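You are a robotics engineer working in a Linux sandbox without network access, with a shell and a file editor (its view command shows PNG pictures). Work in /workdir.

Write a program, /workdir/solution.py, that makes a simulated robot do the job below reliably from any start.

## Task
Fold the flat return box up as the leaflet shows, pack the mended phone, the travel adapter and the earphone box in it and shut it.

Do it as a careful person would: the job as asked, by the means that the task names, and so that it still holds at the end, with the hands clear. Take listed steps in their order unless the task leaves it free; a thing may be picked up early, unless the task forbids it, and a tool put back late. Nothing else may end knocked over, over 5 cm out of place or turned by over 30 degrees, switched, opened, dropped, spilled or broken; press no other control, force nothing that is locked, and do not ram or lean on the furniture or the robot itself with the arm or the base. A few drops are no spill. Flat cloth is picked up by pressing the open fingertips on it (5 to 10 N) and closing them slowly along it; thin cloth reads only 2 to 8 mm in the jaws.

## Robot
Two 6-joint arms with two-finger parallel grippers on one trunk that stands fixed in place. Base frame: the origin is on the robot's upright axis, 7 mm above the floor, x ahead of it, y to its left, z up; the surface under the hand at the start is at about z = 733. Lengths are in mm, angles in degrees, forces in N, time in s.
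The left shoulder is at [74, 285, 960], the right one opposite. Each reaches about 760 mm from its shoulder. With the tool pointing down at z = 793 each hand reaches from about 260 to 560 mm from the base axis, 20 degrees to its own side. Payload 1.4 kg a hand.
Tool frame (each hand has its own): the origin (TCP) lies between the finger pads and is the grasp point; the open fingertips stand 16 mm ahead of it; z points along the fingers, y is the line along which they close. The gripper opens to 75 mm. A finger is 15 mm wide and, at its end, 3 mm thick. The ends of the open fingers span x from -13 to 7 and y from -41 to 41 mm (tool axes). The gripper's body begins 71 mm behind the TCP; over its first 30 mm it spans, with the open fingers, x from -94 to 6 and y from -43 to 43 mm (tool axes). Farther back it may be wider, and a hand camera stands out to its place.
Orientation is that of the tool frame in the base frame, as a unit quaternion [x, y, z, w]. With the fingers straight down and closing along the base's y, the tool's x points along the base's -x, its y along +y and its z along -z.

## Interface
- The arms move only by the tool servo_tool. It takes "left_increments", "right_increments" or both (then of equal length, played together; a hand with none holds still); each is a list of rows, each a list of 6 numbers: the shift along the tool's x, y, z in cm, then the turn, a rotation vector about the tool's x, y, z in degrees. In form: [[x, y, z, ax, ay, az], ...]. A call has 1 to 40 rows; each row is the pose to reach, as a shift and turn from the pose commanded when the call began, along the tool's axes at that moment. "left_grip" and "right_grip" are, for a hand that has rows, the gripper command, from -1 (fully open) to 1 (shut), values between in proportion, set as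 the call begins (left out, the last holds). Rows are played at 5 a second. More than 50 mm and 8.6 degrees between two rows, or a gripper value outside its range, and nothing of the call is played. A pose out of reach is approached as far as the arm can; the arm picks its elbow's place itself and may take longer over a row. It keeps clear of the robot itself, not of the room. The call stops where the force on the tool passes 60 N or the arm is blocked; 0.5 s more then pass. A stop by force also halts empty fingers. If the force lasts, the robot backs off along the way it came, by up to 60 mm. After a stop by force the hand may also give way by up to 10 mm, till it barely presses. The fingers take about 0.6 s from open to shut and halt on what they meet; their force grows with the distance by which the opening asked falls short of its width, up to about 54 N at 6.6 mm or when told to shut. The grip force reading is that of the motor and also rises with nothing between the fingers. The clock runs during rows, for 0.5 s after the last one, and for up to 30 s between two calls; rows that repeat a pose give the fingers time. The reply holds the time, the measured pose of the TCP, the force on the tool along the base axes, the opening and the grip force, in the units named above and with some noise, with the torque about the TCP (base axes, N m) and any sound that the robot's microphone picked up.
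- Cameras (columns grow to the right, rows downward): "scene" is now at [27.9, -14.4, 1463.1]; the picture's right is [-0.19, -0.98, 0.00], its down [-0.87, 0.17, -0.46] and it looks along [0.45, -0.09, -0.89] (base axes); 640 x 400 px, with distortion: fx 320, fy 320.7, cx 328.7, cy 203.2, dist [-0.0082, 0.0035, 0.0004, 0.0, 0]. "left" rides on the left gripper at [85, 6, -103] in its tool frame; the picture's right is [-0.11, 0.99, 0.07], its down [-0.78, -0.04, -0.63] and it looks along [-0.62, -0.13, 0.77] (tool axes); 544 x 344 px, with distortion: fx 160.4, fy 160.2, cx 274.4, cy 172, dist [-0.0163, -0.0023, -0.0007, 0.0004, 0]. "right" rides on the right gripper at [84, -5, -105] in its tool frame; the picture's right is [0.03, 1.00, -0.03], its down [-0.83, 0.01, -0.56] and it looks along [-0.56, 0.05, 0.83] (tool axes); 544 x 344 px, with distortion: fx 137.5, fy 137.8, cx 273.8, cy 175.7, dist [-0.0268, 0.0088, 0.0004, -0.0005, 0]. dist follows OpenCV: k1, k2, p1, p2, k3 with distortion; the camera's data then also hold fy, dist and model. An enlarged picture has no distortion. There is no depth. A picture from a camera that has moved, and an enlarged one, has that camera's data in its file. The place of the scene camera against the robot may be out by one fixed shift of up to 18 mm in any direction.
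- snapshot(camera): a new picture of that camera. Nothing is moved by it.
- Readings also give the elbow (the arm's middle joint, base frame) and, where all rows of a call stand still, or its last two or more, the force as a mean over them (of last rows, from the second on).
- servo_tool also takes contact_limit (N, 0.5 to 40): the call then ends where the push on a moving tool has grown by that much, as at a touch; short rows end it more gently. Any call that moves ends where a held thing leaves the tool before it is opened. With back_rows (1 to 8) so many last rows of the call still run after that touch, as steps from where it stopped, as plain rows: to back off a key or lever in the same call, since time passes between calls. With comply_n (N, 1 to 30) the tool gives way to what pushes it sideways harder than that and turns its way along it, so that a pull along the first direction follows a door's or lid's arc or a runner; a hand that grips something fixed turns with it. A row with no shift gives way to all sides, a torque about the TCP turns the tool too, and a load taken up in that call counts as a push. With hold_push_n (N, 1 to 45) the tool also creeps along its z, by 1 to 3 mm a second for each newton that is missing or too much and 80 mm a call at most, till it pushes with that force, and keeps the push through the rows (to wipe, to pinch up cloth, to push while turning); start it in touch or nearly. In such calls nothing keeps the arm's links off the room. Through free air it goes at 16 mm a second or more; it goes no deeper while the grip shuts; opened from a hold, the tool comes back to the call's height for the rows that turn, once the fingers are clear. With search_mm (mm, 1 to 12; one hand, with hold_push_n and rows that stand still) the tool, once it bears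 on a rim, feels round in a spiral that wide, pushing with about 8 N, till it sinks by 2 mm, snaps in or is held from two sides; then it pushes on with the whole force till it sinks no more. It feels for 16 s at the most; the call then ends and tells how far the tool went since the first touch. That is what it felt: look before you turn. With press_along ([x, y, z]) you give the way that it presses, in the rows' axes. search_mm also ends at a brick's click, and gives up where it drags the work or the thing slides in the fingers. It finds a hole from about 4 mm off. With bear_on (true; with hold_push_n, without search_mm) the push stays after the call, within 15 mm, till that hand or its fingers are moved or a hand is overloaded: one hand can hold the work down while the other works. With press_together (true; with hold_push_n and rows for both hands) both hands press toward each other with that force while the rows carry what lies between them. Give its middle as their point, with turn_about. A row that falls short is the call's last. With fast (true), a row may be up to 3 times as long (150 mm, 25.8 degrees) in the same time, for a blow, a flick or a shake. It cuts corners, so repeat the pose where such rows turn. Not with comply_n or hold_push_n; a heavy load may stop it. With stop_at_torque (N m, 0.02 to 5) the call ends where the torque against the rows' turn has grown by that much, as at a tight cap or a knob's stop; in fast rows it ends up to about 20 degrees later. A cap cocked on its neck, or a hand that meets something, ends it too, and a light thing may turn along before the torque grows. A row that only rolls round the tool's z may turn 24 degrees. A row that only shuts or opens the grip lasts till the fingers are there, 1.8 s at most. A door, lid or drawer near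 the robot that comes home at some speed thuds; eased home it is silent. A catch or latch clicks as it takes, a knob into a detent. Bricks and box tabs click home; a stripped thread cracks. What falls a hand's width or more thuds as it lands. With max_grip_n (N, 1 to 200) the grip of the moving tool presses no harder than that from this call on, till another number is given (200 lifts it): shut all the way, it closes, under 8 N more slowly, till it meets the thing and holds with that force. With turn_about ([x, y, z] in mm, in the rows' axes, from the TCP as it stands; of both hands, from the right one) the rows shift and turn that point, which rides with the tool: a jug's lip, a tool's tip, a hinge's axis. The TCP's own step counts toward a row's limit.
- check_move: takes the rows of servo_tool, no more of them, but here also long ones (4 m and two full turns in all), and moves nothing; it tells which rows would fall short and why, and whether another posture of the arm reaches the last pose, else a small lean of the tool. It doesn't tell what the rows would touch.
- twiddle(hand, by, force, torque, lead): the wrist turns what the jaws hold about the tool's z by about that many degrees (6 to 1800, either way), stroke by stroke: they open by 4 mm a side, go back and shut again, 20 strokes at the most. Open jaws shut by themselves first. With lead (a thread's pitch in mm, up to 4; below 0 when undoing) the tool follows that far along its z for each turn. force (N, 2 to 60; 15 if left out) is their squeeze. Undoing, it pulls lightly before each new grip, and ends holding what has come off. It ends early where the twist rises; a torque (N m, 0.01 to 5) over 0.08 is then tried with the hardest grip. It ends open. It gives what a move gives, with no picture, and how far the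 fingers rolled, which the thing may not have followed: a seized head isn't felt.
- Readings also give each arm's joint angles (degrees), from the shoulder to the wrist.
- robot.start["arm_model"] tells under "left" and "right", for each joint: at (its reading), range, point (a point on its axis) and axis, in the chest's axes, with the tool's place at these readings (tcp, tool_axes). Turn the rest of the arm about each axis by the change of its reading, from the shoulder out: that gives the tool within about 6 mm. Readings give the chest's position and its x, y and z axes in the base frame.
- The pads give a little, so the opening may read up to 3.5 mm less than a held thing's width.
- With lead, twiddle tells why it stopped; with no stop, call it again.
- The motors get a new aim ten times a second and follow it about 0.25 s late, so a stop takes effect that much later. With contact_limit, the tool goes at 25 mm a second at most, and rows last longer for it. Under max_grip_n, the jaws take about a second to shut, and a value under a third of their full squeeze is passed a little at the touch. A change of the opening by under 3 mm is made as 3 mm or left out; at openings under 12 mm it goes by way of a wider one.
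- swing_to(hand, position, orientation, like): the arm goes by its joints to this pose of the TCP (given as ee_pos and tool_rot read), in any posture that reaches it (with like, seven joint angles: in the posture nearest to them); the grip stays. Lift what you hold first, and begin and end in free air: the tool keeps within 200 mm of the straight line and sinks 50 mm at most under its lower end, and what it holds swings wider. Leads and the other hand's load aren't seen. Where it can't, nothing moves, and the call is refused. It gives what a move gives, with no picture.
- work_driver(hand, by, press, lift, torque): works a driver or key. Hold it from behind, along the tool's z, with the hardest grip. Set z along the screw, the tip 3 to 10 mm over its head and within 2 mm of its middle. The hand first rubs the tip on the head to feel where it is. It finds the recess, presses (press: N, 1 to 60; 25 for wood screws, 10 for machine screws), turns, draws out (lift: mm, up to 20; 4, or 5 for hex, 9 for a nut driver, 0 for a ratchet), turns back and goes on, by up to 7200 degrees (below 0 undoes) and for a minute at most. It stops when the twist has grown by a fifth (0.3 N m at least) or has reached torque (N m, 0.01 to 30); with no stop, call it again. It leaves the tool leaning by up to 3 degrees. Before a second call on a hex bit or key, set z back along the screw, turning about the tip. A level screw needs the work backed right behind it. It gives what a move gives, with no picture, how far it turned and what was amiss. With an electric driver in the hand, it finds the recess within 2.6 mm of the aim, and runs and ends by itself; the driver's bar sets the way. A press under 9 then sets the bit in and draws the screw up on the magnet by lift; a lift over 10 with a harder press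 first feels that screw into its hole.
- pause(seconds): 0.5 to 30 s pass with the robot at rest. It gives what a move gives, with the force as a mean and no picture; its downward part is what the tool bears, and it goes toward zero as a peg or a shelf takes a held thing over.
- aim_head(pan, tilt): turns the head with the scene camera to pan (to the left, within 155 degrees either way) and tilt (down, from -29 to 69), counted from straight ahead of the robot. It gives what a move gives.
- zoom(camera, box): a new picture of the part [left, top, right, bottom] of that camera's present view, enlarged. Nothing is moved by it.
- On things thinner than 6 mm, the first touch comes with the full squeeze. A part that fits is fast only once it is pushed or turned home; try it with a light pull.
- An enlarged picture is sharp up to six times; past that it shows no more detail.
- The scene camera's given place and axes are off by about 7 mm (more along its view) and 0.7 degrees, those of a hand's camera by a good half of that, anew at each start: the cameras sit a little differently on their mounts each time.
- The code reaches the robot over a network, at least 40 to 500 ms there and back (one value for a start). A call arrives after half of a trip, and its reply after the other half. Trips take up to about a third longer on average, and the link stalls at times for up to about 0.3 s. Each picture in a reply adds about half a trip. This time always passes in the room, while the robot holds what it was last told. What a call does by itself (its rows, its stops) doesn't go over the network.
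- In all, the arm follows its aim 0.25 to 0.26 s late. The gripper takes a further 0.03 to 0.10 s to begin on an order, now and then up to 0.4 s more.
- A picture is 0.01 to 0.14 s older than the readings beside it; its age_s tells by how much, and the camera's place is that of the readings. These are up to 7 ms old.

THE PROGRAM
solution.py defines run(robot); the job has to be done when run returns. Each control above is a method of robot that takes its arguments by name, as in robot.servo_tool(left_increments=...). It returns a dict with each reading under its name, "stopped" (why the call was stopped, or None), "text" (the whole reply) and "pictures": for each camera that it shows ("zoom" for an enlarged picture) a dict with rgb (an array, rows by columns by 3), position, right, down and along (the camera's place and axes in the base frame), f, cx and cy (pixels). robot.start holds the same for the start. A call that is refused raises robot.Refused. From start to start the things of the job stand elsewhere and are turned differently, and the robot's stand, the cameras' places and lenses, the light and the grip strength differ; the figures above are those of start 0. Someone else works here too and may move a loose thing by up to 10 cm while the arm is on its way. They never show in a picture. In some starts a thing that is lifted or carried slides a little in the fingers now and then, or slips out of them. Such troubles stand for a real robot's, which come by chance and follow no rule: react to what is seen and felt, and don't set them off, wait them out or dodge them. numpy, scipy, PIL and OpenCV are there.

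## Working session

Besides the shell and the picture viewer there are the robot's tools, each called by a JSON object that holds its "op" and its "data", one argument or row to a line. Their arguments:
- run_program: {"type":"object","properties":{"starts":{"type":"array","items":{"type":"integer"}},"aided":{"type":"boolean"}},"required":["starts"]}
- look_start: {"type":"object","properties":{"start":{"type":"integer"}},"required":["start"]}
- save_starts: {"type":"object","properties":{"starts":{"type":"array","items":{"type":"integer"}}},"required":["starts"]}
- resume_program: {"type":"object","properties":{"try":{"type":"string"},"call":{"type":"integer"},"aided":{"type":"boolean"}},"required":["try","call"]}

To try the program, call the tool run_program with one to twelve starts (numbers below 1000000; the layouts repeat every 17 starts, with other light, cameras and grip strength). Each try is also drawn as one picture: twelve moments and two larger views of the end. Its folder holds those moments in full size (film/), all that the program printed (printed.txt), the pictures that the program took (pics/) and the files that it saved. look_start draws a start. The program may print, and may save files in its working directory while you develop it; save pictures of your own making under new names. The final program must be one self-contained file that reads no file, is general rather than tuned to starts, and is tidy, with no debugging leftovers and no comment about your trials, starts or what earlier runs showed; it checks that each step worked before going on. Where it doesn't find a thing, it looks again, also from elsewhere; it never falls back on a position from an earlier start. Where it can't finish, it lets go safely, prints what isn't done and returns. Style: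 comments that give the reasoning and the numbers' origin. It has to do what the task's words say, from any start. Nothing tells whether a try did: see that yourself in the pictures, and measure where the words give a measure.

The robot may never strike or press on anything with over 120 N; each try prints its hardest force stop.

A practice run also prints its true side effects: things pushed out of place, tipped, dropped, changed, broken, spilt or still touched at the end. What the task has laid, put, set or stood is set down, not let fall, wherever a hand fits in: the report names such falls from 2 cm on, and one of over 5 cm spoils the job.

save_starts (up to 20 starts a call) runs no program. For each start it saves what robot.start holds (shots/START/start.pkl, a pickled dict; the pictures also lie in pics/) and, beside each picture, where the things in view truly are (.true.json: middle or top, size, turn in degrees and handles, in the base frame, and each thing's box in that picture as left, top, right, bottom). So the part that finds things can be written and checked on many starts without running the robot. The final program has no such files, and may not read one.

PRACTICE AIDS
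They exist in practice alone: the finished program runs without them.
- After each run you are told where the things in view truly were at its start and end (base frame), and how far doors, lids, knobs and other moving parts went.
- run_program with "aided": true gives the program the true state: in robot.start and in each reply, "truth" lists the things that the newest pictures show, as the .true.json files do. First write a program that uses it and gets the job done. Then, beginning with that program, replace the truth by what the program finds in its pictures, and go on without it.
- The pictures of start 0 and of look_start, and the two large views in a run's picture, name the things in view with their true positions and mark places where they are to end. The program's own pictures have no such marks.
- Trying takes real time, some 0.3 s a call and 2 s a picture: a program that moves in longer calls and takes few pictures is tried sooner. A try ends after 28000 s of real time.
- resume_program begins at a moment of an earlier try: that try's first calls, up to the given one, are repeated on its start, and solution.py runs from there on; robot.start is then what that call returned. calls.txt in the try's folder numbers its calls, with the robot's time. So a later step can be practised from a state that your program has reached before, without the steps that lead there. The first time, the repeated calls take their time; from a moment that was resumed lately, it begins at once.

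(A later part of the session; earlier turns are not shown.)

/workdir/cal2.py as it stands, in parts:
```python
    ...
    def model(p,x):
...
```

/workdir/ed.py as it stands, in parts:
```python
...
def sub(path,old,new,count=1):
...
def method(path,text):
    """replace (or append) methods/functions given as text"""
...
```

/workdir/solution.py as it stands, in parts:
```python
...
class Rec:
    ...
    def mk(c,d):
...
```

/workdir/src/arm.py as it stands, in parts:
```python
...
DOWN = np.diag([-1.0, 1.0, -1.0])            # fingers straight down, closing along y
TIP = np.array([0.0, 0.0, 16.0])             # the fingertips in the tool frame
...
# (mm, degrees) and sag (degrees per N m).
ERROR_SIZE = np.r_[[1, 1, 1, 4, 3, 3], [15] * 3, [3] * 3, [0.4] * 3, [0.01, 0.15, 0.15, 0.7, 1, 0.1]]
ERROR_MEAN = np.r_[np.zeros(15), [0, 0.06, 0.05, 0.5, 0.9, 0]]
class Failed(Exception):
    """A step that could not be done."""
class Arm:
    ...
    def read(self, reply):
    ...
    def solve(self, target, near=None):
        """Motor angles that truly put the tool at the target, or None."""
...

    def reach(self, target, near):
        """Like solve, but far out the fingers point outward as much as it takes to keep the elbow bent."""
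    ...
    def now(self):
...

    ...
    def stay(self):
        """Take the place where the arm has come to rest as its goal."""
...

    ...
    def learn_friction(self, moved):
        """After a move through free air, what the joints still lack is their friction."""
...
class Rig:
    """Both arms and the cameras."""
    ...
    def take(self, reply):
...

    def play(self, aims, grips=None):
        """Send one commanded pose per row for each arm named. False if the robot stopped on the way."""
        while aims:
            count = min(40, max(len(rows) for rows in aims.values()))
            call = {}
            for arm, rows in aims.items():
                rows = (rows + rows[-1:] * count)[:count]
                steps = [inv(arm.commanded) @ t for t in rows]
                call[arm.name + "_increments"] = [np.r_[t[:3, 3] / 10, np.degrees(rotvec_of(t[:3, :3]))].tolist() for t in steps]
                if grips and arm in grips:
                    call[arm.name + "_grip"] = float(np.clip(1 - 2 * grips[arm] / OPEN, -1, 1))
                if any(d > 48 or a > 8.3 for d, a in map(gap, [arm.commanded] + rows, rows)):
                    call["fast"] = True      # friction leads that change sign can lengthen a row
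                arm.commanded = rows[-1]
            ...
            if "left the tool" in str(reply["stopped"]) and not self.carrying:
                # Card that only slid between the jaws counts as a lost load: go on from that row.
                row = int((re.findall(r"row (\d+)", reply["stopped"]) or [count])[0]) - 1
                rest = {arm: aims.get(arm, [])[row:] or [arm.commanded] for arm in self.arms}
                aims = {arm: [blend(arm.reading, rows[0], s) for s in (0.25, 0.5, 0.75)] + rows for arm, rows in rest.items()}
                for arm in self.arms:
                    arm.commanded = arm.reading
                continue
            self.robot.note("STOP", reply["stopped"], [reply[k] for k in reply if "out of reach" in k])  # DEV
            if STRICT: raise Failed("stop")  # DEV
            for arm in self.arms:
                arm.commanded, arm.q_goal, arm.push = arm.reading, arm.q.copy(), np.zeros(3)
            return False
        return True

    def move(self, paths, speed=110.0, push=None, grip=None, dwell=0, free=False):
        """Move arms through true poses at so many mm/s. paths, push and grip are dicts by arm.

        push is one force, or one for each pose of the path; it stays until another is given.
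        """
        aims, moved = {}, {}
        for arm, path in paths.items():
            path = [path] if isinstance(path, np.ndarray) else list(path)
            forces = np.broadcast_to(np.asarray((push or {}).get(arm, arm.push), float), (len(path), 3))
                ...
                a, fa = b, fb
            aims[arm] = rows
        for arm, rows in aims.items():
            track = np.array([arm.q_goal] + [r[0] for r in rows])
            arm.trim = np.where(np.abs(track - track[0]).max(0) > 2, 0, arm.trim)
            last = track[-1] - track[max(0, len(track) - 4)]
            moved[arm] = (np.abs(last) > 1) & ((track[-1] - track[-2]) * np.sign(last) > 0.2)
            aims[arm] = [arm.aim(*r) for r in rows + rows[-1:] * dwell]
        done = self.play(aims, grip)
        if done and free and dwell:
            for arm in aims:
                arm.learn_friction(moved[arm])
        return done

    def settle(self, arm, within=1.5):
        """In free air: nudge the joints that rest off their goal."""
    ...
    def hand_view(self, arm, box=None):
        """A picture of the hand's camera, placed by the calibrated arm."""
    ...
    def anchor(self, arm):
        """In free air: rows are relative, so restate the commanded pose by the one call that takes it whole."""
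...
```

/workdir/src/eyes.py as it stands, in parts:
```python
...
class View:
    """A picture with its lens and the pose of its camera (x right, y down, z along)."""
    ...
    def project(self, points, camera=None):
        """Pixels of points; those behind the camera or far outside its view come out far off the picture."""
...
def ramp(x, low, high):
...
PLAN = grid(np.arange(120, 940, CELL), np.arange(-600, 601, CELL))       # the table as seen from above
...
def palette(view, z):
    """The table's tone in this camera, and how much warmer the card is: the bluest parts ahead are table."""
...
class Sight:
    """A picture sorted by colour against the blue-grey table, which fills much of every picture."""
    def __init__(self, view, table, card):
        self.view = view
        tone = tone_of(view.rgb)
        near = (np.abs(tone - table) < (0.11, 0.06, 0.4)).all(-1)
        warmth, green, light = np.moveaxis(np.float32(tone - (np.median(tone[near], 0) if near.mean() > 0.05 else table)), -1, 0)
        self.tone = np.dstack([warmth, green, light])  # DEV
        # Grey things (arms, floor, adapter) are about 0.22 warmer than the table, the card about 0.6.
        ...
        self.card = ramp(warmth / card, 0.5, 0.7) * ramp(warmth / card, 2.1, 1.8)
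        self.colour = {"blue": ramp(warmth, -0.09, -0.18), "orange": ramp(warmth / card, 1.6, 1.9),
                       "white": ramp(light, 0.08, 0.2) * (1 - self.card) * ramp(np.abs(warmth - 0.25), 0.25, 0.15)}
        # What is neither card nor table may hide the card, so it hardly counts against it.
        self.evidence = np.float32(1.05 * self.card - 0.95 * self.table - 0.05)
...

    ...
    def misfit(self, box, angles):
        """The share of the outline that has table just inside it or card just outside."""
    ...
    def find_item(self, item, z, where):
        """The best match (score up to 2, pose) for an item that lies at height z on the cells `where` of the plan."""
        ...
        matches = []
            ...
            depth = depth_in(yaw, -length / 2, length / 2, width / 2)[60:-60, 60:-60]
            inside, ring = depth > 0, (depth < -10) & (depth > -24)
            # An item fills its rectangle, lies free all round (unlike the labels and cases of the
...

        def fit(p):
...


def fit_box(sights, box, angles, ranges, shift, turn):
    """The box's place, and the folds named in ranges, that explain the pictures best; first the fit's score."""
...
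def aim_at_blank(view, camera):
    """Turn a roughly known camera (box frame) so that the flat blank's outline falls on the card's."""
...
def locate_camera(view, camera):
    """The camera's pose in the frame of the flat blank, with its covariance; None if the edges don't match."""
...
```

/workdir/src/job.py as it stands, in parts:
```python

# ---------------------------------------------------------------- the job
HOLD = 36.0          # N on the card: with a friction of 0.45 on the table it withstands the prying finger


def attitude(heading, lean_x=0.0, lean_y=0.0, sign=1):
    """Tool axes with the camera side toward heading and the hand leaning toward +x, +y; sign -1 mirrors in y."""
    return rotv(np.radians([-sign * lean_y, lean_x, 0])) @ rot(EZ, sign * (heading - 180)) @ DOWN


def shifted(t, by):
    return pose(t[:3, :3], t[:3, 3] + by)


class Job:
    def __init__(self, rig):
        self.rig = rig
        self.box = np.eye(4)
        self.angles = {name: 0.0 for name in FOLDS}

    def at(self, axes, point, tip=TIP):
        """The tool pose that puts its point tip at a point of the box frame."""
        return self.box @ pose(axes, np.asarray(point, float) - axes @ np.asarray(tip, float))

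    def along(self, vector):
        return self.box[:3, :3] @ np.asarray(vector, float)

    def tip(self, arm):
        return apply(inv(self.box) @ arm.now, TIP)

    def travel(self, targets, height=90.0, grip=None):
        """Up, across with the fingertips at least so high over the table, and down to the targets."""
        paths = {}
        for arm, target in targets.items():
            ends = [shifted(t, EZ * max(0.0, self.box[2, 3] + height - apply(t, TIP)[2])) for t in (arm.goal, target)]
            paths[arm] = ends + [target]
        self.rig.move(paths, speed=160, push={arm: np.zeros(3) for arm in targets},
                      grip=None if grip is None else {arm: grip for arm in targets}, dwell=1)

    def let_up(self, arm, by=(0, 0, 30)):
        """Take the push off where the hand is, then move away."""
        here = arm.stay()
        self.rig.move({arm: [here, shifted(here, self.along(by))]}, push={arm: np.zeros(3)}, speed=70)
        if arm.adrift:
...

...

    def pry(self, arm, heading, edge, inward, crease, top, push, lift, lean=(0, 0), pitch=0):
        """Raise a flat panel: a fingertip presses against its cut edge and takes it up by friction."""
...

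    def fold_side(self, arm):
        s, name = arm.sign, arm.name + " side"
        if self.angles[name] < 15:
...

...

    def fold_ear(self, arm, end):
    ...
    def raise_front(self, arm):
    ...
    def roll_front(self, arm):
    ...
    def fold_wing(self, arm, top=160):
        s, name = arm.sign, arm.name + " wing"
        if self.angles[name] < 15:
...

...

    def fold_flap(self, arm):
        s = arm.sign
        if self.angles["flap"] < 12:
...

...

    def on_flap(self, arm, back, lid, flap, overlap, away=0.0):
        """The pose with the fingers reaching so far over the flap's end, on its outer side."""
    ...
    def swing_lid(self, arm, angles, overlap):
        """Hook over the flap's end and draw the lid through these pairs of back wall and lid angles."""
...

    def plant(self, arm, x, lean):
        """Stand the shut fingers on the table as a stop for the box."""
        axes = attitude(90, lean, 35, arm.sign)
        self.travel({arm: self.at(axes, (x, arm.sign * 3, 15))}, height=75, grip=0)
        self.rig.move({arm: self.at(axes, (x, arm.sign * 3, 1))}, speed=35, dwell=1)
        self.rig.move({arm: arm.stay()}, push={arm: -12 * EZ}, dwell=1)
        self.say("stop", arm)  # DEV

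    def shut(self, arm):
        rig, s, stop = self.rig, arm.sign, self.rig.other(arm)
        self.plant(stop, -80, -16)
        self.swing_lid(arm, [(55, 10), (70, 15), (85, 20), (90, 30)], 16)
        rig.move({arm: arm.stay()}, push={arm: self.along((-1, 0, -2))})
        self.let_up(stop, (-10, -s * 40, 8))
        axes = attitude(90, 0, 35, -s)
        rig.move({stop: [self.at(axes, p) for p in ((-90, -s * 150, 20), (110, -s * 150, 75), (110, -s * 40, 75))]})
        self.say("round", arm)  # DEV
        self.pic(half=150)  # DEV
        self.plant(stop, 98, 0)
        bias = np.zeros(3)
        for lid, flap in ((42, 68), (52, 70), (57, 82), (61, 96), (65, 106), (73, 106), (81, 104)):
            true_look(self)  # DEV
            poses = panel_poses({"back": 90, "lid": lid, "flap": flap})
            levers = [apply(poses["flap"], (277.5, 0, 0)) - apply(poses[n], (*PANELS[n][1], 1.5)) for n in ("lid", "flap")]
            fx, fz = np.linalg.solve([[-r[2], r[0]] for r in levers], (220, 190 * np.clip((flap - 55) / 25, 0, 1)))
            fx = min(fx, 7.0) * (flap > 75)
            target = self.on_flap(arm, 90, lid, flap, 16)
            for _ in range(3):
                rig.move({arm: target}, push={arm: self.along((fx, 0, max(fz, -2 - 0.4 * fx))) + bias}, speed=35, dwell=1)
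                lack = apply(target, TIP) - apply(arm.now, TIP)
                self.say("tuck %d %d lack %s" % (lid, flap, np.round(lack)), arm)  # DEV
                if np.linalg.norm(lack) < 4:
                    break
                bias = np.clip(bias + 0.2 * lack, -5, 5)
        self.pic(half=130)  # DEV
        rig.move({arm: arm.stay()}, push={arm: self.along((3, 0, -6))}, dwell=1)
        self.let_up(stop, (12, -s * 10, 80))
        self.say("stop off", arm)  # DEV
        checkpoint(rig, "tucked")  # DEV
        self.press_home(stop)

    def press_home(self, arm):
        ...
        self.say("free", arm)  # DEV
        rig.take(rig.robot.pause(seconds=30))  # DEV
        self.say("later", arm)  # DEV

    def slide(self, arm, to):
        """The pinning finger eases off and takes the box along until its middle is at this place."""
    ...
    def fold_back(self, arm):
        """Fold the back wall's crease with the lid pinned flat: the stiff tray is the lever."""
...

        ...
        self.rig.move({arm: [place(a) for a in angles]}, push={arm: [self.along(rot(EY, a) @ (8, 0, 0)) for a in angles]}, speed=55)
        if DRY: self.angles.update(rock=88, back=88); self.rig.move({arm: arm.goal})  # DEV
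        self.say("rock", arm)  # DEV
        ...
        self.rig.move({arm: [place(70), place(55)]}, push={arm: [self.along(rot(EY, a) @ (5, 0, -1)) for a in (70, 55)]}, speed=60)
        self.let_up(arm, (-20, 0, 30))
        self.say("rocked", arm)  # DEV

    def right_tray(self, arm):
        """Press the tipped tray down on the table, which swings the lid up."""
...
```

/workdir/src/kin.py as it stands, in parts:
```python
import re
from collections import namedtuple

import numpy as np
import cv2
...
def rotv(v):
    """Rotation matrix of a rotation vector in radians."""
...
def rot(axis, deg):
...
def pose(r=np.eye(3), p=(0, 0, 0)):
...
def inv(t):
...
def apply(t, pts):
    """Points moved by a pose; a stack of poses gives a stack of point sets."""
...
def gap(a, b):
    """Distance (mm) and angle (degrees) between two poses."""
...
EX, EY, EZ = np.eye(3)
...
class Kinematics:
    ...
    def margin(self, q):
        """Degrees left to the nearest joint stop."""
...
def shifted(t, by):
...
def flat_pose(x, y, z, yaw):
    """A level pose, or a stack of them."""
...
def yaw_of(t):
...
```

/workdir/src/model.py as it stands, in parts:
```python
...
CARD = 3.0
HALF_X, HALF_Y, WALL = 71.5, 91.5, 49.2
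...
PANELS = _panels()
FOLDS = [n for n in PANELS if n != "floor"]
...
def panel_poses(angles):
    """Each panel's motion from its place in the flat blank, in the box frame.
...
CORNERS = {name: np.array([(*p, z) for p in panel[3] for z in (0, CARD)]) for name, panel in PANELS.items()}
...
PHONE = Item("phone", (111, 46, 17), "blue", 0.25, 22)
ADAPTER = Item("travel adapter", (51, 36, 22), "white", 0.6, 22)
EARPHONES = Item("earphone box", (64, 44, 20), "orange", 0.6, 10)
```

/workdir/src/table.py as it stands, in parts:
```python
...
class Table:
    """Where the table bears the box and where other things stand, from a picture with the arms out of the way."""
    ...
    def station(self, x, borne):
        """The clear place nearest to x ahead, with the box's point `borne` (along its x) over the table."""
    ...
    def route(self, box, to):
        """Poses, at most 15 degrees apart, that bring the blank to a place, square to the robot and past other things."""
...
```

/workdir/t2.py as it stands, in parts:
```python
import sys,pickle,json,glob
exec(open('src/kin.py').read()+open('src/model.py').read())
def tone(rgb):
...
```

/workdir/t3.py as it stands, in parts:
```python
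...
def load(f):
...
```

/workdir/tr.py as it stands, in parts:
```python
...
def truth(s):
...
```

```bash
cd /workdir && python3 -c "
from PIL import Image; import glob
print([Image.open(f).size for f in sorted(glob.glob('runs/047_start19/pics/*zoom.png'))])"
PYTHONPATH=. python3 - <<'E'
from ed import *
sub('src/eyes.py','''        self.colour = {"blue": ramp(warmth, -0.09, -0.18), "orange": ramp(warmth / card, 1.6, 1.9),
''','''        hue = green / np.maximum(warmth, 0.1)         # red -0.3, orange 0 to 0.2, yellow 0.35
        self.colour = {"blue": ramp(warmth, -0.09, -0.18),
                       "orange": ramp(warmth / card, 1.6, 1.9) * ramp(np.abs(hue - 0.06), 0.27, 0.19),
''')
sub('src/eyes.py','(depth < -10) & (depth > -24)','(depth < -14) & (depth > -28)')
sub('src/arm.py','''            self.robot.note("STOP", reply["stopped"], [reply[k] for k in reply if "out of reach" in k])  # DEV
            if STRICT: raise Failed("stop")  # DEV
            for arm in self.arms:
                arm.commanded, arm.q_goal, arm.push = arm.reading, arm.q.copy(), np.zeros(3)
            return False
        return True
''','''            self.robot.note("STOP", reply["stopped"], [reply[k] for k in reply if "out of reach" in k])  # DEV
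            for arm in self.arms:
                arm.commanded, arm.q_goal, arm.push = arm.reading, arm.q.copy(), np.zeros(3)
            raise Failed(f"a move was cut short: {reply['stopped'] or 'out of reach'}")
''')
sub('src/arm.py','''    def play(self, aims, grips=None):
        """Send one commanded pose per row for each arm named. False if the robot stopped on the way."""''','''    def play(self, aims, grips=None, **options):
        """Send one commanded pose per row for each arm named."""''')
sub('src/arm.py','            call = {}\n','            call = dict(options)\n')
sub('src/arm.py','dwell=0, free=False):','dwell=0, free=False, **options):')
sub('src/arm.py','''        done = self.play(aims, grip)
        if done and free and dwell:
            for arm in aims:
                arm.learn_friction(moved[arm])
        return done
''','''        self.play(aims, grip, **options)
        if free:
            for arm in aims:
                arm.learn_friction(moved[arm])

    def insist(self, arms, extra, axes=(1, 1, 1)):
        """Push up to 5 N harder along the axes until the fingertips are at their goals; extra keeps what was added."""
        for _ in range(2):
            lack = {arm: (apply(arm.goal, TIP) - apply(arm.now, TIP)) * axes for arm in arms}
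            if max(map(np.linalg.norm, lack.values())) < 4:
                return
            more = {arm: np.clip(extra[arm] + 0.2 * lack[arm], -5, 5) for arm in arms}      # an arm gives 0.28 N a mm
            self.move({arm: arm.goal for arm in arms}, push={arm: arm.push + more[arm] - extra[arm] for arm in arms}, dwell=1)
            extra.update(more)
''')
sub('src/arm.py','[15] * 3, [3] * 3','[20] * 3, [3] * 3')
E
cat > src/worker.py <<'E'


# ---------------------------------------------------------------- looking, and moves that all steps use
HOLD = 36.0          # N on the card: with a friction of 0.45 on the table it withstands the prying finger
NO_PUSH = np.zeros(3)
# Poses for pictures of the blank, spread like those of the folding: fingertip (mm from the box), heading, leans.
SURVEY_POSES = [((-20, 20, 90), 180, 0, 0), ((-30, 110, 70), 180, 0, 35), ((-70, 60, 70), 120, -25, 10), ((20, 30, 70), 240, 10, 10),
                ((-40, -50, 70), 160, -10, 20), ((60, 100, 80), 210, 5, -5), ((-110, 20, 60), 180, -20, 0), ((110, 30, 70), 100, -10, 30)]


def attitude(heading, lean_x=0.0, lean_y=0.0, sign=1):
    """Tool axes with the camera side toward heading and the hand leaning toward +x, +y; sign -1 mirrors in y."""
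    return rotv(np.radians([-sign * lean_y, lean_x, 0])) @ rot(EZ, sign * (heading - 180)) @ DOWN


def tip_at(axes, point, tip=TIP):
    """The tool pose that puts its point tip at a point."""
    return pose(axes, np.asarray(point, float) - axes @ np.asarray(tip, float))


class Worker:
    """Knows where the box is and how far each crease is folded."""

    def __init__(self, robot):
        self.robot, self.rig = robot, Rig(robot)
        self.box = flat_pose(430, -50, 740, 0)       # the middle of the search
        self.angles = dict.fromkeys(FOLDS + ["rock"], 0.0)
        self.scene_error = np.eye(4)
        self.palettes = {}
        self.overview = self.table = self.held = None

    def scene(self):
        self.overview = View(self.robot.snapshot(camera="scene")["pictures"]["scene"])
        self.overview.pose = self.overview.given @ self.scene_error
        self.palettes["scene"] = palette(self.overview, self.box[2, 3])
        return Sight(self.overview, *self.palettes["scene"])

    def zoom(self, points, margin):
        """An enlarged scene picture of these points and so many mm around them."""
        pixels = self.overview.project(np.reshape(points, (-1, 1, 3)) + margin * np.r_[np.eye(3), -np.eye(3)]).reshape(-1, 2)
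        size = self.overview.size
        corners = np.r_[np.clip(pixels.min(0), 0, size - 40), np.clip(pixels.max(0), 40, size)]
        view = View(self.robot.zoom(camera="scene", box=[int(c) for c in corners])["pictures"]["zoom"])
        view.pose = view.given @ self.scene_error
        return Sight(view, *self.palettes["scene"])

    def hand_sight(self, arm):
        return Sight(self.rig.hand_view(arm), *self.palettes[arm.name])

    def corners(self, angles):
        return np.vstack([apply(self.box @ t, CORNERS[name]) for name, t in panel_poses(angles).items()])

    def rise(self, name):
        """How high a panel reaches over the table."""
        return apply(panel_poses(self.angles)[name], CORNERS[name])[:, 2].max()

    def look(self, arm=None, folds=None):
        """Find the box anew, and the folds given as name: (least, expected, most).

        From above a fold hardly shows, so the camera of a free hand beside it helps.
        """
        folds = folds or {}
        guess = {**self.angles, **{name: f[1] for name, f in folds.items()}}
        close = [self.hand_sight(arm)] if arm else []
        for shift, turn in ((20, 8), (140, 50)):          # the second search is for a box that has been moved
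            scene = self.zoom(self.corners(guess), shift + 10)
            _, box, angles = fit_box([scene] + close, self.box, guess, {name: f[::2] for name, f in folds.items()}, shift, turn)
            self.saw(scene, close, box, angles, folds, guess)  # DEV
            if scene.misfit(box, angles) < 0.12:
                self.box, self.angles = box, angles
                return angles
        raise Failed("the box does not look as it should")

    def find_blank(self):
        """Find the flat blank. Its known size and level lie also correct the scene camera and give the table's height."""
        self.park(*self.rig.arms)
        for pan, tilt in ((-4, 61), (20, 58), (-28, 58)):
            self.rig.take(self.robot.aim_head(pan=pan, tilt=tilt))
            sight = self.scene()
            fits = [fit_box([sight], flat_pose(430, 8 * pan, self.box[2, 3], yaw), {}, {}, 220, 55) for yaw in (0, 90, 180, 270)]
            self.box = max(fits, key=lambda fit: fit[0])[1]
            if sight.misfit(self.box, {}) > 0.25:
                continue
            view = self.zoom(self.corners({}), 25).view
            found = locate_camera(view, inv(self.box) @ view.pose)
            if found:
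                seen = view.given @ inv(found[0])
                self.box = flat_pose(*seen[:3, 3], yaw_of(seen))
                self.scene_error = inv(view.given) @ self.box @ found[0]
                sight.view.pose = sight.view.given @ self.scene_error
                self.table = Table(sight, self.box)
                self.zero()  # DEV
                return
        raise Failed("the flat box is not to be seen")

    def calibrate(self, poses):
        """Learn each arm's reading errors from its camera's pictures of the flat blank."""
        before = self.box
        for arm in self.rig.arms:
            arm.sightings, misses = [], []
            for point, *turn in poses:
                target = tip_at(attitude(*turn, arm.sign), self.box[:3, 3] + np.multiply(point, (1, arm.sign, 1)))
                if not self.can_reach(arm, target):
                    continue
                self.rig.move({arm: target}, speed=160, dwell=2, free=True)
                view = self.rig.hand_view(arm)
                camera = inv(self.box) @ view.pose
                found = locate_camera(view, aim_at_blank(view, camera) if len(arm.sightings) < 3 else camera)
                if found:
                    self.palettes.setdefault(arm.name, palette(view, self.box[2, 3]))
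                    arm.sightings.append((view.q, self.box @ found[0], found[1]))
                    misses = arm.calibrate()
            self.robot.note(arm.name, np.array(misses), arm.errors[:9])  # DEV
            self.park(arm)
            if np.sum(np.less(misses, 3)) < len(poses) / 2:          # in standard deviations
                raise Failed(f"the {arm.name} hand's pictures of the flat box don't agree")
        self.look()
        if gap(before, self.box)[0] > 4:
            raise Failed("the flat box moved while it was measured")

    def at(self, axes, point, tip=TIP):
        """Like tip_at, with axes and point in the box frame."""
        return self.box @ tip_at(axes, point, tip)

    def along(self, vector):
        return self.box[:3, :3] @ np.asarray(vector, float)

    def tip(self, arm):
        return apply(inv(self.box) @ arm.now, TIP)

    @staticmethod
    def can_reach(arm, target):
        """Within the joints' ranges, and with camera and wrist off the shoulder plate (x under 145, z about 885)."""
        parts = apply(target, [(90, 0, -122), (-44, 0, -165)])
        clear = np.hypot(np.maximum(parts[:, 0] - 145, 0), parts[:, 2] - 885) > (60, 85)
        return clear.all() and arm.margin(arm.reach(target, arm.q_goal)) > 5

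    def travel(self, targets, height=90.0, grip=None):
        """Up, across with the fingertips at least so high over the table, and down to the targets."""
        paths = {}
        for arm, target in targets.items():
            ends = [shifted(t, EZ * max(0.0, self.box[2, 3] + height - apply(t, TIP)[2])) for t in (arm.goal, target)]
            paths[arm] = ends + [target]
        self.rig.move(paths, speed=160, push=dict.fromkeys(targets, NO_PUSH),
                      grip=None if grip is None else dict.fromkeys(targets, grip), dwell=1)

    def park(self, *arms):
        """Out of the scene camera's view of the table."""
        self.travel({arm: pose(attitude(205, sign=arm.sign), (220, arm.sign * 380, 930)) for arm in arms}, height=120, grip=0)
        self.say("park")  # DEV

    def let_up(self, arm, by=(0, 0, 30)):
        """Take the push off where the hand is, then move away."""
        if self.held and self.held[0] is arm:
            self.held = None
        here = arm.stay()
        self.rig.move({arm: [here, shifted(here, self.along(by))]}, push={arm: NO_PUSH}, speed=70)
        if arm.adrift:
            self.rig.anchor(arm)

    def release(self):
        if self.held:
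            self.let_up(self.held[0], (0, 0, 50))

    def back_off(self):
        """After trouble: both hands draw back along their fingers, and up."""
        for arm in self.rig.arms:
            low = self.tip(arm)[2] < 150
            self.let_up(arm, low * (30 * EZ - 50 * self.box[:3, :3].T @ arm.now[:3, 2]))

    def hold(self, arm, x, y, pitch=5):
        """Pin the card down with shut fingertips, the hand leaning out of the other's way."""
        if self.held == (arm, x, y):
            return
        self.release()
        axes, other = attitude(125, pitch, 28, arm.sign), self.rig.other(arm)
        self.travel({arm: self.at(axes, (x, arm.sign * y, 30)),
                     other: self.at(attitude(180, 0, 15, other.sign), (max(x - 60, -20), other.sign * 170, 90))}, grip=0)
        self.rig.move({arm: self.at(axes, (x, arm.sign * y, 0))}, speed=45)
        self.rig.move({arm: arm.now}, push={arm: HOLD * self.along((0, -0.3 * arm.sign, -1))}, dwell=1)
        self.held = (arm, x, y)
        self.say("hold", arm)  # DEV
        self.look()
        if np.linalg.norm(self.tip(arm) - (x, arm.sign * y, 0)) > 20:
            raise Failed("the finger does not pin the card where it should")

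    def drag(self, arms, path):
        """Fingertips that rest on the card take it along: they grip it better (1.0) than the table does (0.45)."""
        weight = 4 + 3 / len(arms)
        self.rig.move({arm: arm.stay() for arm in arms}, push=dict.fromkeys(arms, -weight * EZ), dwell=1)
        paths, pushes = {}, {}
        for arm in arms:
            tips = apply(np.array([self.box] + path), self.tip(arm))
            paths[arm] = [shifted(arm.stay(), p - tips[0]) for p in tips[1:]]
            pushes[arm] = [0.5 * weight * d / max(np.linalg.norm(d), 5) - weight * EZ for d in np.diff(tips, axis=0)]
        self.rig.move(paths, push=pushes, speed=50, dwell=1)
        self.rig.insist(arms, dict.fromkeys(arms, NO_PUSH), (1, 1, 0))
        self.box, self.held = path[-1], None
        self.say("drag", arms[0])  # DEV
        self.rig.move({arm: [arm.stay(), shifted(arm.now, 45 * EZ)] for arm in arms}, push=dict.fromkeys(arms, NO_PUSH))

    def bring(self, x, borne):
        """Slide the box to the place for the next step, unless it is there."""
        to = self.table.station(x, borne)
        for _ in range(3):
            if np.all(np.abs(to - self.box[:2, 3]) < (13, 25)):
                return
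            self.hold(self.rig.right, 30, 0)
            self.drag([self.rig.right], [flat_pose(*to, self.box[2, 3], yaw_of(self.box))])
            self.look()
E
PYTHONPATH=. python3 - <<'E'
from ed import *
import re
s=open('src/job.py').read()
a=s.index('    def pry(')
head='''

# ---------------------------------------------------------------- the job
# How far ahead the box stands (mm), and which of its points must be over the table. The hands work between the
# shoulder plate (x = 230) and the end of their reach (630), so the box comes nearer for the work on its lid.
FOR_SIDES, FOR_FRONT, FOR_LID, FOR_SHUTTING = (430, -40), (430, -205), (325, 30), (420, -100)
RAISED = 13.0        # mm: a fingertip gets under an edge that stands so high


class Job(Worker):
    """The steps. Each returns whether a look confirmed it, and may be called again."""

    attempt = 0

    def square_up(self):
        """Lay the blank square to the robot with its lid away from it, and calibrate the arms there."""
        arms = self.rig.arms
        self.find_blank()
        self.calibrate(SURVEY_POSES[:2])
        to = self.table.station(*FOR_SIDES)
        for _ in range(9):
            if abs(yaw_of(self.box)) < 4 and np.linalg.norm(self.box[:2, 3] - to) < 10:
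                self.find_blank()
                self.calibrate(SURVEY_POSES)
                return abs(yaw_of(self.box)) < 8 and np.linalg.norm(self.box[:2, 3] - to) < 25
            # One stroke turns it by 45 degrees at most; half way, the fingertips are side by side.
            path = self.table.route(self.box, to)[:3]
            across = rot(EZ, -yaw_of(inv(self.box) @ path[-1]) / 2) @ (0, 80, 0)
            down = {arm: tip_at(attitude(180, 0, 20, arm.sign), self.box[:3, 3] + arm.sign * across - 5 * EZ) for arm in arms}
            self.travel({arm: shifted(t, 45 * EZ) for arm, t in down.items()}, height=40)
            before = self.box
            self.look()
            if gap(before, self.box)[0] < 10:
                self.rig.move(down, speed=45, dwell=1)
                self.drag(arms, path)
                self.look()
        return False

    def side_up(self, arm):
        name = arm.name + " side"
        self.bring(*FOR_SIDES)
        self.hold(self.rig.other(arm), -3, 10)
        if self.rise(name) < RAISED:
            self.pry(arm, 180, (0, arm.sign * 140.6), (0, -arm.sign), name, 45, 10.0, 5.5)
            self.look(arm, {name: (0, 20, 60)})
        if self.rise(name) >= RAISED:
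            self.fold_side(arm)
            self.look(arm, {name: (0, 75, 100)})
        return self.angles[name] > 62

    def ear_in(self, arm, end):
        side, name = arm.name + " side", f"{arm.name} {end} ear"
        self.bring(*FOR_SIDES)
        self.hold(self.rig.other(arm), -3, 10)
        self.fold_ear(arm, end)
        return self.look(arm, {side: (55, self.angles[side], 95), name: (0, 65, 100)})[name] > 48

    def front_up(self):
        arm, holder = self.rig.arms
        walls = {name: (50, self.angles[name], 95) for name in FOLDS if "side" in name or "front ear" in name}
        self.bring(*FOR_FRONT)
        self.hold(holder, 18, 28)
        if self.rise("inner") < RAISED:
            self.pry(arm, 90, (-176, arm.sign * 54), (1, 0), "front", 50, 13.0, 4.0, (10, 25))
            self.look(arm, {"front": (0, 15, 50), "inner": (0, 5, 50)})
        if self.rise("inner") >= RAISED:
            self.roll_front(arm)
            self.park(arm, holder)
            self.look(None, {**walls, "front": (0, 90, 95), "top": (0, 81, 95), "inner": (0, 98, 100)})
        # Unless the tabs are in their slots, the wall springs half way back.
        return self.angles["front"] > 78 and self.rise("inner") < 60

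    def back_up(self):
        arm, holder = self.rig.arms
        self.bring(*FOR_LID)
        self.hold(holder, 180, 30, pitch=-10)
        self.fold_back(arm)
        return self.look(arm, {"rock": (0, 44, 70)})["rock"] > 33

    def wing_in(self, arm):
        name = arm.name + " wing"
        self.hold(self.rig.other(arm), 180, 30, pitch=-10)
        if self.rise(name) < RAISED:
            self.pry(arm, 180, (182, arm.sign * 127.7), (0, -arm.sign), name, 55, 12.0, 5.5, pitch=-10)
            self.look(arm, {name: (0, 25, 60)})
        if self.rise(name) >= RAISED:
            self.fold_wing(arm)
            self.look(arm, {name: (0, 83, 105)})
        return self.angles[name] > 72

    def flap_in(self):
        arm, holder = self.rig.arms
        self.hold(holder, 180, 30, pitch=-10)
        if self.rise("flap") < RAISED:
            self.pry(arm, 90, (293.5, arm.sign * 58), (-1, 0), "flap", 55, 15.0, 6.5, (30, 30), pitch=-3)
            self.look(arm, {"flap": (0, 25, 60)})
        if self.rise("flap") >= RAISED:
            self.fold_flap(arm)
            self.look(arm, {"flap": (0, 53, 90)})
        return self.angles["flap"] > 42

    def look_at_lid(self):
        """The left hand's camera sees the open lid in profile."""
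        arm = self.rig.left
        self.travel({arm: self.at(attitude(100, 0, 25), (60, 150, 110))}, height=110, grip=0)
        return self.look(arm, {"rock": (0, 0, 60), "back": (0, 42, 95), "lid": (-15, self.angles["lid"], 100), "flap": (20, 53, 100)})

    def stand_tray(self):
        arm, other = self.rig.arms
        self.release()
        self.park(other)
        self.right_tray(arm)
        self.angles.update(back=self.angles["back"] + self.angles["rock"], rock=0.0)
        self.drag([arm], [flat_pose(*self.table.station(*FOR_SHUTTING), self.box[2, 3], yaw_of(self.box))])
        angles = self.look_at_lid()
        return angles["rock"] < 8 and angles["back"] > 25

'''
s=head+s[a:]
s=re.sub(r'        if self.angles\[[^\n]*\] < 1[25]:\n            self.pry\([^\n]*\n','',s)
s=re.sub(r'    def raise_front.*?\n\n','',s,1,re.S)
s=re.sub(r'    def slide.*?\n\n(?=    def)','',s,1,re.S)
s=s.replace('s, name = arm.sign, arm.name + " side"','s = arm.sign').replace('s, name = arm.sign, arm.name + " wing"','s = arm.sign').replace('np.zeros(3)}','NO_PUSH}')
s=re.sub(r' *self.pic\(.*# DEV\n','',s)
open('src/job.py','w').write(s)
sub('src/job.py','if DRY: self.angles.update(rock=88, back=88)','if DRY: self.angles.update(rock=88)')
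sub('src/job.py','''        self.let_up(arm, (-20, 0, 30))
''','''        if DRY: self.angles.update(rock=44)  # DEV
        self.let_up(arm, (-20, 0, 30))
        self.travel({arm: self.at(attitude(120, 0, 20, s), (40, s * 190, 140))})
''')
method('src/job.py','''
    def plant(self, arm, x, lean):
        """Stand the shut fingers on the table against a wall of the box, as a stop for it."""
        axes, y = attitude(90, lean, 35, arm.sign), arm.sign * 3
        self.travel({arm: self.at(axes, (x + 8 * np.sign(x), y, 12))}, height=75, grip=0)
        self.rig.move({arm: [self.at(axes, (x, y, z)) for z in (9, 1)]}, speed=35, dwell=1)
        self.rig.move({arm: arm.stay()}, push={arm: -12 * EZ}, dwell=1)
        self.say("stop", arm)  # DEV

    def shut(self):
        rig, (arm, stop) = self.rig, self.rig.arms
        self.park(stop)
        self.look_at_lid()
        self.plant(stop, -75, -16)
        self.swing_lid(arm, [(55, 10), (70, 15), (85, 20), (90, 30)], 16)
        rig.move({arm: arm.stay()}, push={arm: self.along((-1, 0, -2))})
        self.let_up(stop, (-10, -40, 8))
        axes = attitude(90, 0, 35, stop.sign)
        rig.move({stop: [self.at(axes, p) for p in ((-90, -150, 50), (20, -170, 75))]}, dwell=1)
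        self.look(stop, {"back": (50, 90, 100), "lid": (0, 31, 70), "flap": (40, 68, 100)})
        rig.move({stop: [self.at(axes, p) for p in ((110, -150, 75), (110, -40, 75))]})
        self.plant(stop, 94, 0)
        self.tuck(arm)
        self.let_up(stop, (12, -10, 80))
        self.say("stop off", arm)  # DEV
        self.press_home(stop)
        self.park(stop)
        self.travel({arm: self.at(attitude(110, -10, 35), (-30, 130, 60))}, height=90)
        angles = self.look(arm, {"back": (30, 88, 95), "lid": (20, 93, 100), "flap": (30, 86, 100)})
        return angles["back"] + angles["lid"] > 172

    def tuck(self, arm):
        """Bend the flap in while the lid comes down, so that it passes inside the front wall."""
        extra = {arm: NO_PUSH}
        for lid, flap in ((42, 68), (52, 70), (57, 82), (61, 98), (65, 112), (73, 112), (81, 104)):
            poses = panel_poses({"back": 90, "lid": lid, "flap": flap})
            levers = [apply(poses["flap"], (277.5, 0, 0)) - apply(poses[n], (*PANELS[n][1], 1.5)) for n in ("lid", "flap")]
            fx, fz = np.linalg.solve([[-r[2], r[0]] for r in levers], (220, 190 * np.clip((flap - 55) / 25, 0, 1)))
            fx = min(fx, 7.0) * (flap > 75)
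            push = self.along((fx, 0, max(fz, -2 - 0.4 * fx))) + extra[arm]
            self.rig.move({arm: self.on_flap(arm, 90, lid, flap, 16)}, push={arm: push}, speed=35, dwell=1)
            self.rig.insist([arm], extra)
            if DRY: self.angles.update(lid=lid, flap=flap)  # DEV
            self.say("tuck", arm)  # DEV
        self.rig.move({arm: arm.stay()}, push={arm: self.along((3, 0, -6))}, dwell=1)
''')
sub('src/job.py','''        rig.take(rig.robot.pause(seconds=30))  # DEV
        self.say("later", arm)  # DEV
''','')
method('src/job.py','''
    def packed(self, item, sight):
        """Whether the item lies in the tray, clear of the lid's wings and flap; also its pose, if it is in there."""
        inner = np.abs(apply(inv(self.box), PLAN)[..., :2]) < (HALF_X, HALF_Y)
        match, place = sight.find_item(item, self.box[2, 3] + CARD, inner.all(-1))
        self.spotted("in box", item, match, place)  # DEV
        if match < 1.15:
            return False, None
        x, y, _ = apply(inv(self.box) @ place, [(a * item.size[0] / 2, b * item.size[1] / 2, 0) for a in (-1, 1) for b in (-1, 1)]).T
        return -55 < x.min() and x.max() < 74 and np.abs(y).max() < 85, place

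    def find(self, item):
        """Search the table for an item: in three enlarged pictures, and then from above with each hand."""
        z, where = self.box[2, 3], self.table.top > 0
        sights = [self.zoom((500, y, z), 290) for y in (260, 0, -260)]
        match, place = max((s.find_item(item, z, where) for s in sights), key=lambda m: m[0])
        self.spotted("scene", item, match, place)  # DEV
        for arm in self.rig.arms:
            if match < MATCH:
                self.travel({arm: tip_at(attitude(180, -10, 0, arm.sign), (450, arm.sign * 230, z + 150))})
                match, place = self.hand_sight(arm).find_item(item, z, where)
                self.park(arm)
        if match < MATCH:
            raise Failed(f"the {item.name} is not to be seen")
        return place

    def choose_grasp(self, item, place):
        """The arm, the pose of its fingers across the item's width, and how far the hand leans toward its camera.

        That lean keeps the fingers' backs off the tray's side; more of it, or a roll, extends the reach.
        """
        arms = sorted(self.rig.arms, key=lambda arm: -arm.sign * place[1, 3])
        for pitch, roll in sorted(((p, r) for p in (15, 22, 29, 36) for r in range(-24, 25, 6)), key=lambda a: a[0] + 2 * abs(a[1])):
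            for arm in arms:
                for turned in sorted((place, place @ flat_pose(0, 0, 0, 180)), key=lambda t: t[0, 0] - arm.sign * t[1, 0]):
                    grasp = turned @ tip_at(rot(EX, roll) @ attitude(0, pitch), (-4, 0, GRASP_HEIGHT))
                    q = arm.solve(grasp)
                    if q is not None and q[2] > 42 and self.can_reach(arm, grasp) and self.can_reach(arm, shifted(grasp, 60 * EZ)):
                        return arm, grasp, pitch
        raise Failed(f"the {item.name} is out of reach")

    def pick(self, item, place):
        """Hover, look whether the item is still there, and take it."""
        for _ in range(4):
            arm, grasp, pitch = self.choose_grasp(item, place)
            self.travel({arm: shifted(grasp, 60 * EZ)}, height=100, grip=item.size[1] + 18)
            near = np.linalg.norm(PLAN[..., :2] - place[:2, 3], axis=-1) < 130
            match, seen = self.hand_sight(arm).find_item(item, place[2, 3], near)
            self.spotted("hand", item, match, seen)  # DEV
            if match < 1.15:
                raise Failed(f"the {item.name} is no longer where it was seen")
            moved, place = gap(place, seen)[0], seen
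            if moved < 15:
                break
        arm, grasp, pitch = self.choose_grasp(item, place)
        self.rig.move({arm: shifted(grasp, 22 * EZ)}, speed=60, dwell=1)
        self.rig.settle(arm, 2.5)
        self.rig.move({arm: grasp}, speed=35, dwell=1)
        self.rig.settle(arm)
        self.say("at item", arm)  # DEV
        self.rig.move({arm: arm.goal}, grip={arm: 0}, dwell=6, max_grip_n=item.squeeze)
        self.say("grip", arm)  # DEV
        return arm, pitch

    def pack(self, item, slot):
        self.park(*self.rig.arms)
        self.look()
        done, place = self.packed(item, self.zoom(self.box[:3, 3], 130)) if self.attempt else (False, None)
        if done:
            return True
        arm, pitch = self.pick(item, self.find(item) if place is None else place)
        target = self.box @ flat_pose(*slot, CARD, arm.sign * 90) @ tip_at(attitude(0, pitch), (-4, 0, self.tip(arm)[2]))
        self.rig.carrying = True
        try:
            for stage in (shifted(arm.goal, 20 * EZ), shifted(target, 65 * EZ)):
                if abs(arm.width - item.size[1]) > 9:
                    raise Failed(f"the {item.name} is not in the fingers")
                self.travel({arm: stage}, height=apply(stage, TIP)[2] - self.box[2, 3])
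                self.say("carry", arm)  # DEV
            self.rig.settle(arm)
            self.rig.move({arm: shifted(target, 10 * EZ)}, speed=50, dwell=1)
            self.rig.settle(arm, 2.5)
            self.say("low", arm)  # DEV
        finally:
            self.put_down(arm)
        self.park(arm)
        return self.packed(item, self.zoom(self.box[:3, 3], 130))[0]

    def put_down(self, arm):
        """Lower what the hand holds until something bears it, open a little and draw the fingers out."""
        self.rig.carrying = False
        if arm.width > 10:
            self.rig.move({arm: shifted(arm.goal, (GRASP_HEIGHT - 3 - self.tip(arm)[2]) * EZ)}, speed=35, dwell=1)
        self.say("down", arm)  # DEV
        self.rig.move({arm: arm.stay()}, grip={arm: arm.width + 8}, dwell=4, max_grip_n=200)
        self.let_up(arm, (0, 0, 80 - self.tip(arm)[2]))
        self.say("out", arm)  # DEV

    def steps(self):
        """In the leaflet's order."""
        left, right = self.rig.arms
        ears = [(f"folding the {arm.name} {end} ear in", self.ear_in, arm, end) for arm in (right, left) for end in ("front", "back")]
        return [("laying the flat box square", self.square_up),
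                ("folding the left side up", self.side_up, left),
                ("folding the right side up", self.side_up, right),
                *ears,
                ("rolling the front wall over", self.front_up),
                ("folding the back wall up", self.back_up),
                ("folding the left wing in", self.wing_in, left),
                ("folding the flap in", self.flap_in),
                ("folding the right wing in", self.wing_in, right),
                ("standing the box on its floor", self.stand_tray),
                ("packing the phone", self.pack, PHONE, (36, 5)),
                ("packing the travel adapter", self.pack, ADAPTER, (-22, 38)),
                ("packing the earphone box", self.pack, EARPHONES, (-22, -42)),
                ("shutting the lid", self.shut)]

    def persist(self, step, *details):
        """Try a step until a look confirms it. Returns what went wrong last, or None."""
        for self.attempt in range(6):
            try:
                if step(*details):
                    return None
                trouble = "it did not hold"
            except (Failed, self.robot.Refused) as error:
                trouble = str(error)
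                self.trouble()  # DEV
                with suppress(Failed, self.robot.Refused):
                    self.back_off()
            self.robot.note("AGAIN", step.__name__, trouble)  # DEV
            if self.attempt + 1 >= TRIES: break  # DEV
        return trouble
''')
sub('src/job.py','''RAISED = 13.0 ''','''MATCH = 1.5          # of 2: an item that lies free scores above this
GRASP_HEIGHT = 8.0   # mm: the fingertips stay above the cables that lie beside the phone
RAISED = 13.0 ''')
sub('src/kin.py','from collections import namedtuple\n','from collections import namedtuple\nfrom contextlib import suppress\n')
E
cat > src/dev.py <<'E'

import pickle, time, traceback, base64, zlib, io, sys
DRY=False; TRIES=3; LAST=99
class Rec:
    """dev only: records calls"""
    def __init__(s, robot):
        s.r=robot; s.start=robot.start; s.Refused=robot.Refused; s.log=[]; s.truth={}; s.upd(robot.start); s.txt=[]; s.n=0; s.looks=[]; s.said=''
    def upd(s,r):
        s.seen=set()
        for t in r.get('truth') or []:
            n=t['name'].replace('flat return box ','').replace('flat return box','box'); s.truth[n]=t; s.seen.add(n)
    def __getattr__(s,n):
        f=getattr(s.r,n)
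        def g(**k):
            s.n+=1; r=f(**k); s.log.append((n,k,{k:v for k,v in r.items() if k!='pictures'},s.n)); s.upd(r); return r
        return g
    def note(s,*a):
        s.txt.append('%d '%s.n+' '.join(str(np.round(x,1).tolist()).replace(' ','') if isinstance(x,(np.ndarray,float)) else str(x) for x in a))
    def save(s):
        pickle.dump(s.log,open('log.pkl','wb')); pickle.dump(s.looks,open('looks.pkl','wb')); open('notes.txt','w').write('\n'.join(s.txt)+'\n')
TN={'front':'front wall','top':'wall top','inner':'inner wall','back':'back wall','flap':'lid flap','left wing':'left lid wing','right wing':'right lid wing','phone':'mended phone'}
I=lambda v:','.join('%d'%round(x) for x in v)
ab=lambda n:''.join(w[0] for w in n.split()) if ' ' in n else n
def boxT(J,raw=False):
    b=J.robot.truth['box']; R=rot(EZ,b['yaw']+90); t=np.radians(b['tilt']); T=pose(R,np.array(b['centre'])-R@[71.5*(1-np.cos(t)),0,1.5+71.5*np.sin(t)])
    return T if raw else J.W@T
def trueA(J):
    T=J.robot.truth; A={n:T[TN.get(n,n)]['now'] for n in FOLDS if TN.get(n,n) in T}; A['rock']=T['box']['tilt']; A['back']=A.get('back',0)-A['rock']; return A
def _zero(J):
    if 'box' in J.robot.truth: J.W=J.box@inv(boxT(J,1)); J.robot.note('blank',I(J.box[:3,3]),int(yaw_of(J.box)),'off',I(J.box[:3,3]-boxT(J,1)[:3,3]))
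def _say(J,tag,a=None):
    G=J.rig; x=[]
    if hasattr(J,'W'):
        d=inv(J.box)@boxT(J); A=trueA(J); old=J.__dict__.setdefault('_old',{}); ch={n:v for n,v in A.items() if abs(v-old.get(n,0))>2}; old.update(ch)
        off=np.r_[d[:2,3],yaw_of(d)]; x=['%s=%.0f'%(ab(n),v) for n,v in ch.items()]+(['BOX '+I(off)] if abs(off).max()>2.5 else [])
        for it in(PHONE,ADAPTER,EARPHONES):
            t=J.robot.truth.get(TN.get(it.name,it.name))
            if t:
                if np.abs(np.subtract(t['centre'],old.setdefault(it.name,t['centre']))).max()>1: x.append('%s@%s y%d t%d'%(ab(it.name),I(apply(inv(boxT(J,1)),t['centre'])),t['yaw']-yaw_of(boxT(J,1)),t['tilt'])); old[it.name]=t['centre']
    J.robot.note(' '+tag,*([a.name[0],I(J.tip(a)),'F',I(J.box[:3,:3].T@a.force)]+['w%.0f'%a.width]*int(a.width>1) if a else []),*x,G.heard[J.__dict__.get('_h',0):]); J._h=len(G.heard)
def _saw(J,scene,close,box,angles,folds,guess):
    R=J.robot; aided=hasattr(J,'W'); A=trueA(J) if aided else {}; d=inv(boxT(J) if aided else J.box)@box
    R.looks.append(dict(n=R.n,views=[(s.view.given,s.view.pose) for s in [scene]+close],pal=dict(J.palettes),box0=J.box,guess=guess,folds=folds,box=box,angles=angles,T=boxT(J) if aided else None,A=A))
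    bad=aided and (max(abs(d[0,3]),abs(d[1,3]),2*abs(yaw_of(d)))>3 or any(abs(angles[n]-A.get(n,0))>9 for n in folds))
    R.note('LOOK!' if bad else ' look','%.2f'%scene.misfit(box,angles),I([*d[:2,3],yaw_of(d)]),*['%s %.0f'%(ab(n),angles[n])+('/%.0f'%A[n] if n in A else '') for n in folds])
def _spotted(J,tag,item,match,place):
    t=J.robot.truth.get(TN.get(item.name,item.name))
    J.robot.note(' '+tag,ab(item.name),'%.2f'%match,I([*(place[:2,3]-apply(J.W,t['centre'])[:2]),(yaw_of(place)-t['yaw']+90)%180-90]) if t else I([*(inv(J.box)@place)[:2,3],yaw_of(inv(J.box)@place)]))
def _trouble(J):
    J.robot.note('AT',*[f.name+':%d'%f.lineno for f in traceback.extract_tb(sys.exc_info()[2])[1:]])
Worker.say=_say; Worker.saw=_saw; Worker.zero=_zero; Worker.spotted=_spotted; Worker.trouble=_trouble
def freeze(J,i):
    class P(pickle.Pickler):
        def persistent_id(s,o):
            if o is J.robot: return 'robot'
            if isinstance(o,type) and globals().get(o.__name__) is o and o.__name__!='Rotation': return o.__name__
            if isinstance(o,np.ndarray) and o.size>200000: return 'none'
    f=io.BytesIO(); P(f).dump((J,i,J.robot.n,J.robot.truth)); open('ck_%02d_%d.txt'%(i,J.robot.n),'w').write('\nSTATE=%r\n'%base64.b64encode(zlib.compress(f.getvalue())))
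def thaw(robot,state):
    class U(pickle.Unpickler):
        def persistent_load(s,n): return robot if n=='robot' else globals().get(n)
    J,i,robot.n,T=U(io.BytesIO(zlib.decompress(base64.b64decode(state)))).load(); robot.truth={**T,**robot.truth}; return J,i
def main(robot):
    J,first=thaw(robot,STATE) if 'STATE' in globals() else (Job(robot),0)
    for i,(what,*step) in list(enumerate(J.steps()))[first:]:
        if i>first: freeze(J,i)
        if i>LAST: break
        robot.note(' #',i,step[0].__name__,I([*J.box[:2,3],yaw_of(J.box)]))
        if J.persist(*step): robot.note('GAVE UP',i,what); break
    else: robot.note('DONE')
    J.release(); J.park(*J.rig.arms); J.zoom(J.box[:3,3]+(30,0,30),180); J.say('end')
def run(robot):
    R=Rec(robot)
    try: main(R)
    except Exception:
        e=sys.exc_info(); R.note('EXC %r '%e[1]+' '.join(f.name+':%d'%f.lineno for f in traceback.extract_tb(e[2])))
    R.save()
E
cat > mk.sh <<'E'
#!/bin/bash
# mk.sh "python settings" [checkpoint]
cd /workdir
(cd src; cat kin.py model.py eyes.py table.py arm.py worker.py job.py dev.py; cd ..; echo "$1"; [ -n "$2" ] && cat $2) > /workdir/solution.py
python3 -m py_compile /workdir/solution.py
E
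./mk.sh "LAST=0"; tail -3 runs/046_start4/calls.txt; head -8 runs/047_start19/calls.txt
```

```text
[(640, 397), (640, 397), (640, 397)]
280 709.3 s servo_tool
281 709.6 s zoom
282 740.5 s pause
1 3.4 s servo_tool
2 4.7 s aim_head
3 4.7 s snapshot
4 4.8 s zoom
5 4.9 s zoom
6 5.0 s zoom
7 7.9 s aim_head<stdin>:125: DeprecationWarning: 'count' is passed as positional argument
<stdin>:126: DeprecationWarning: 'count' is passed as positional argument
```

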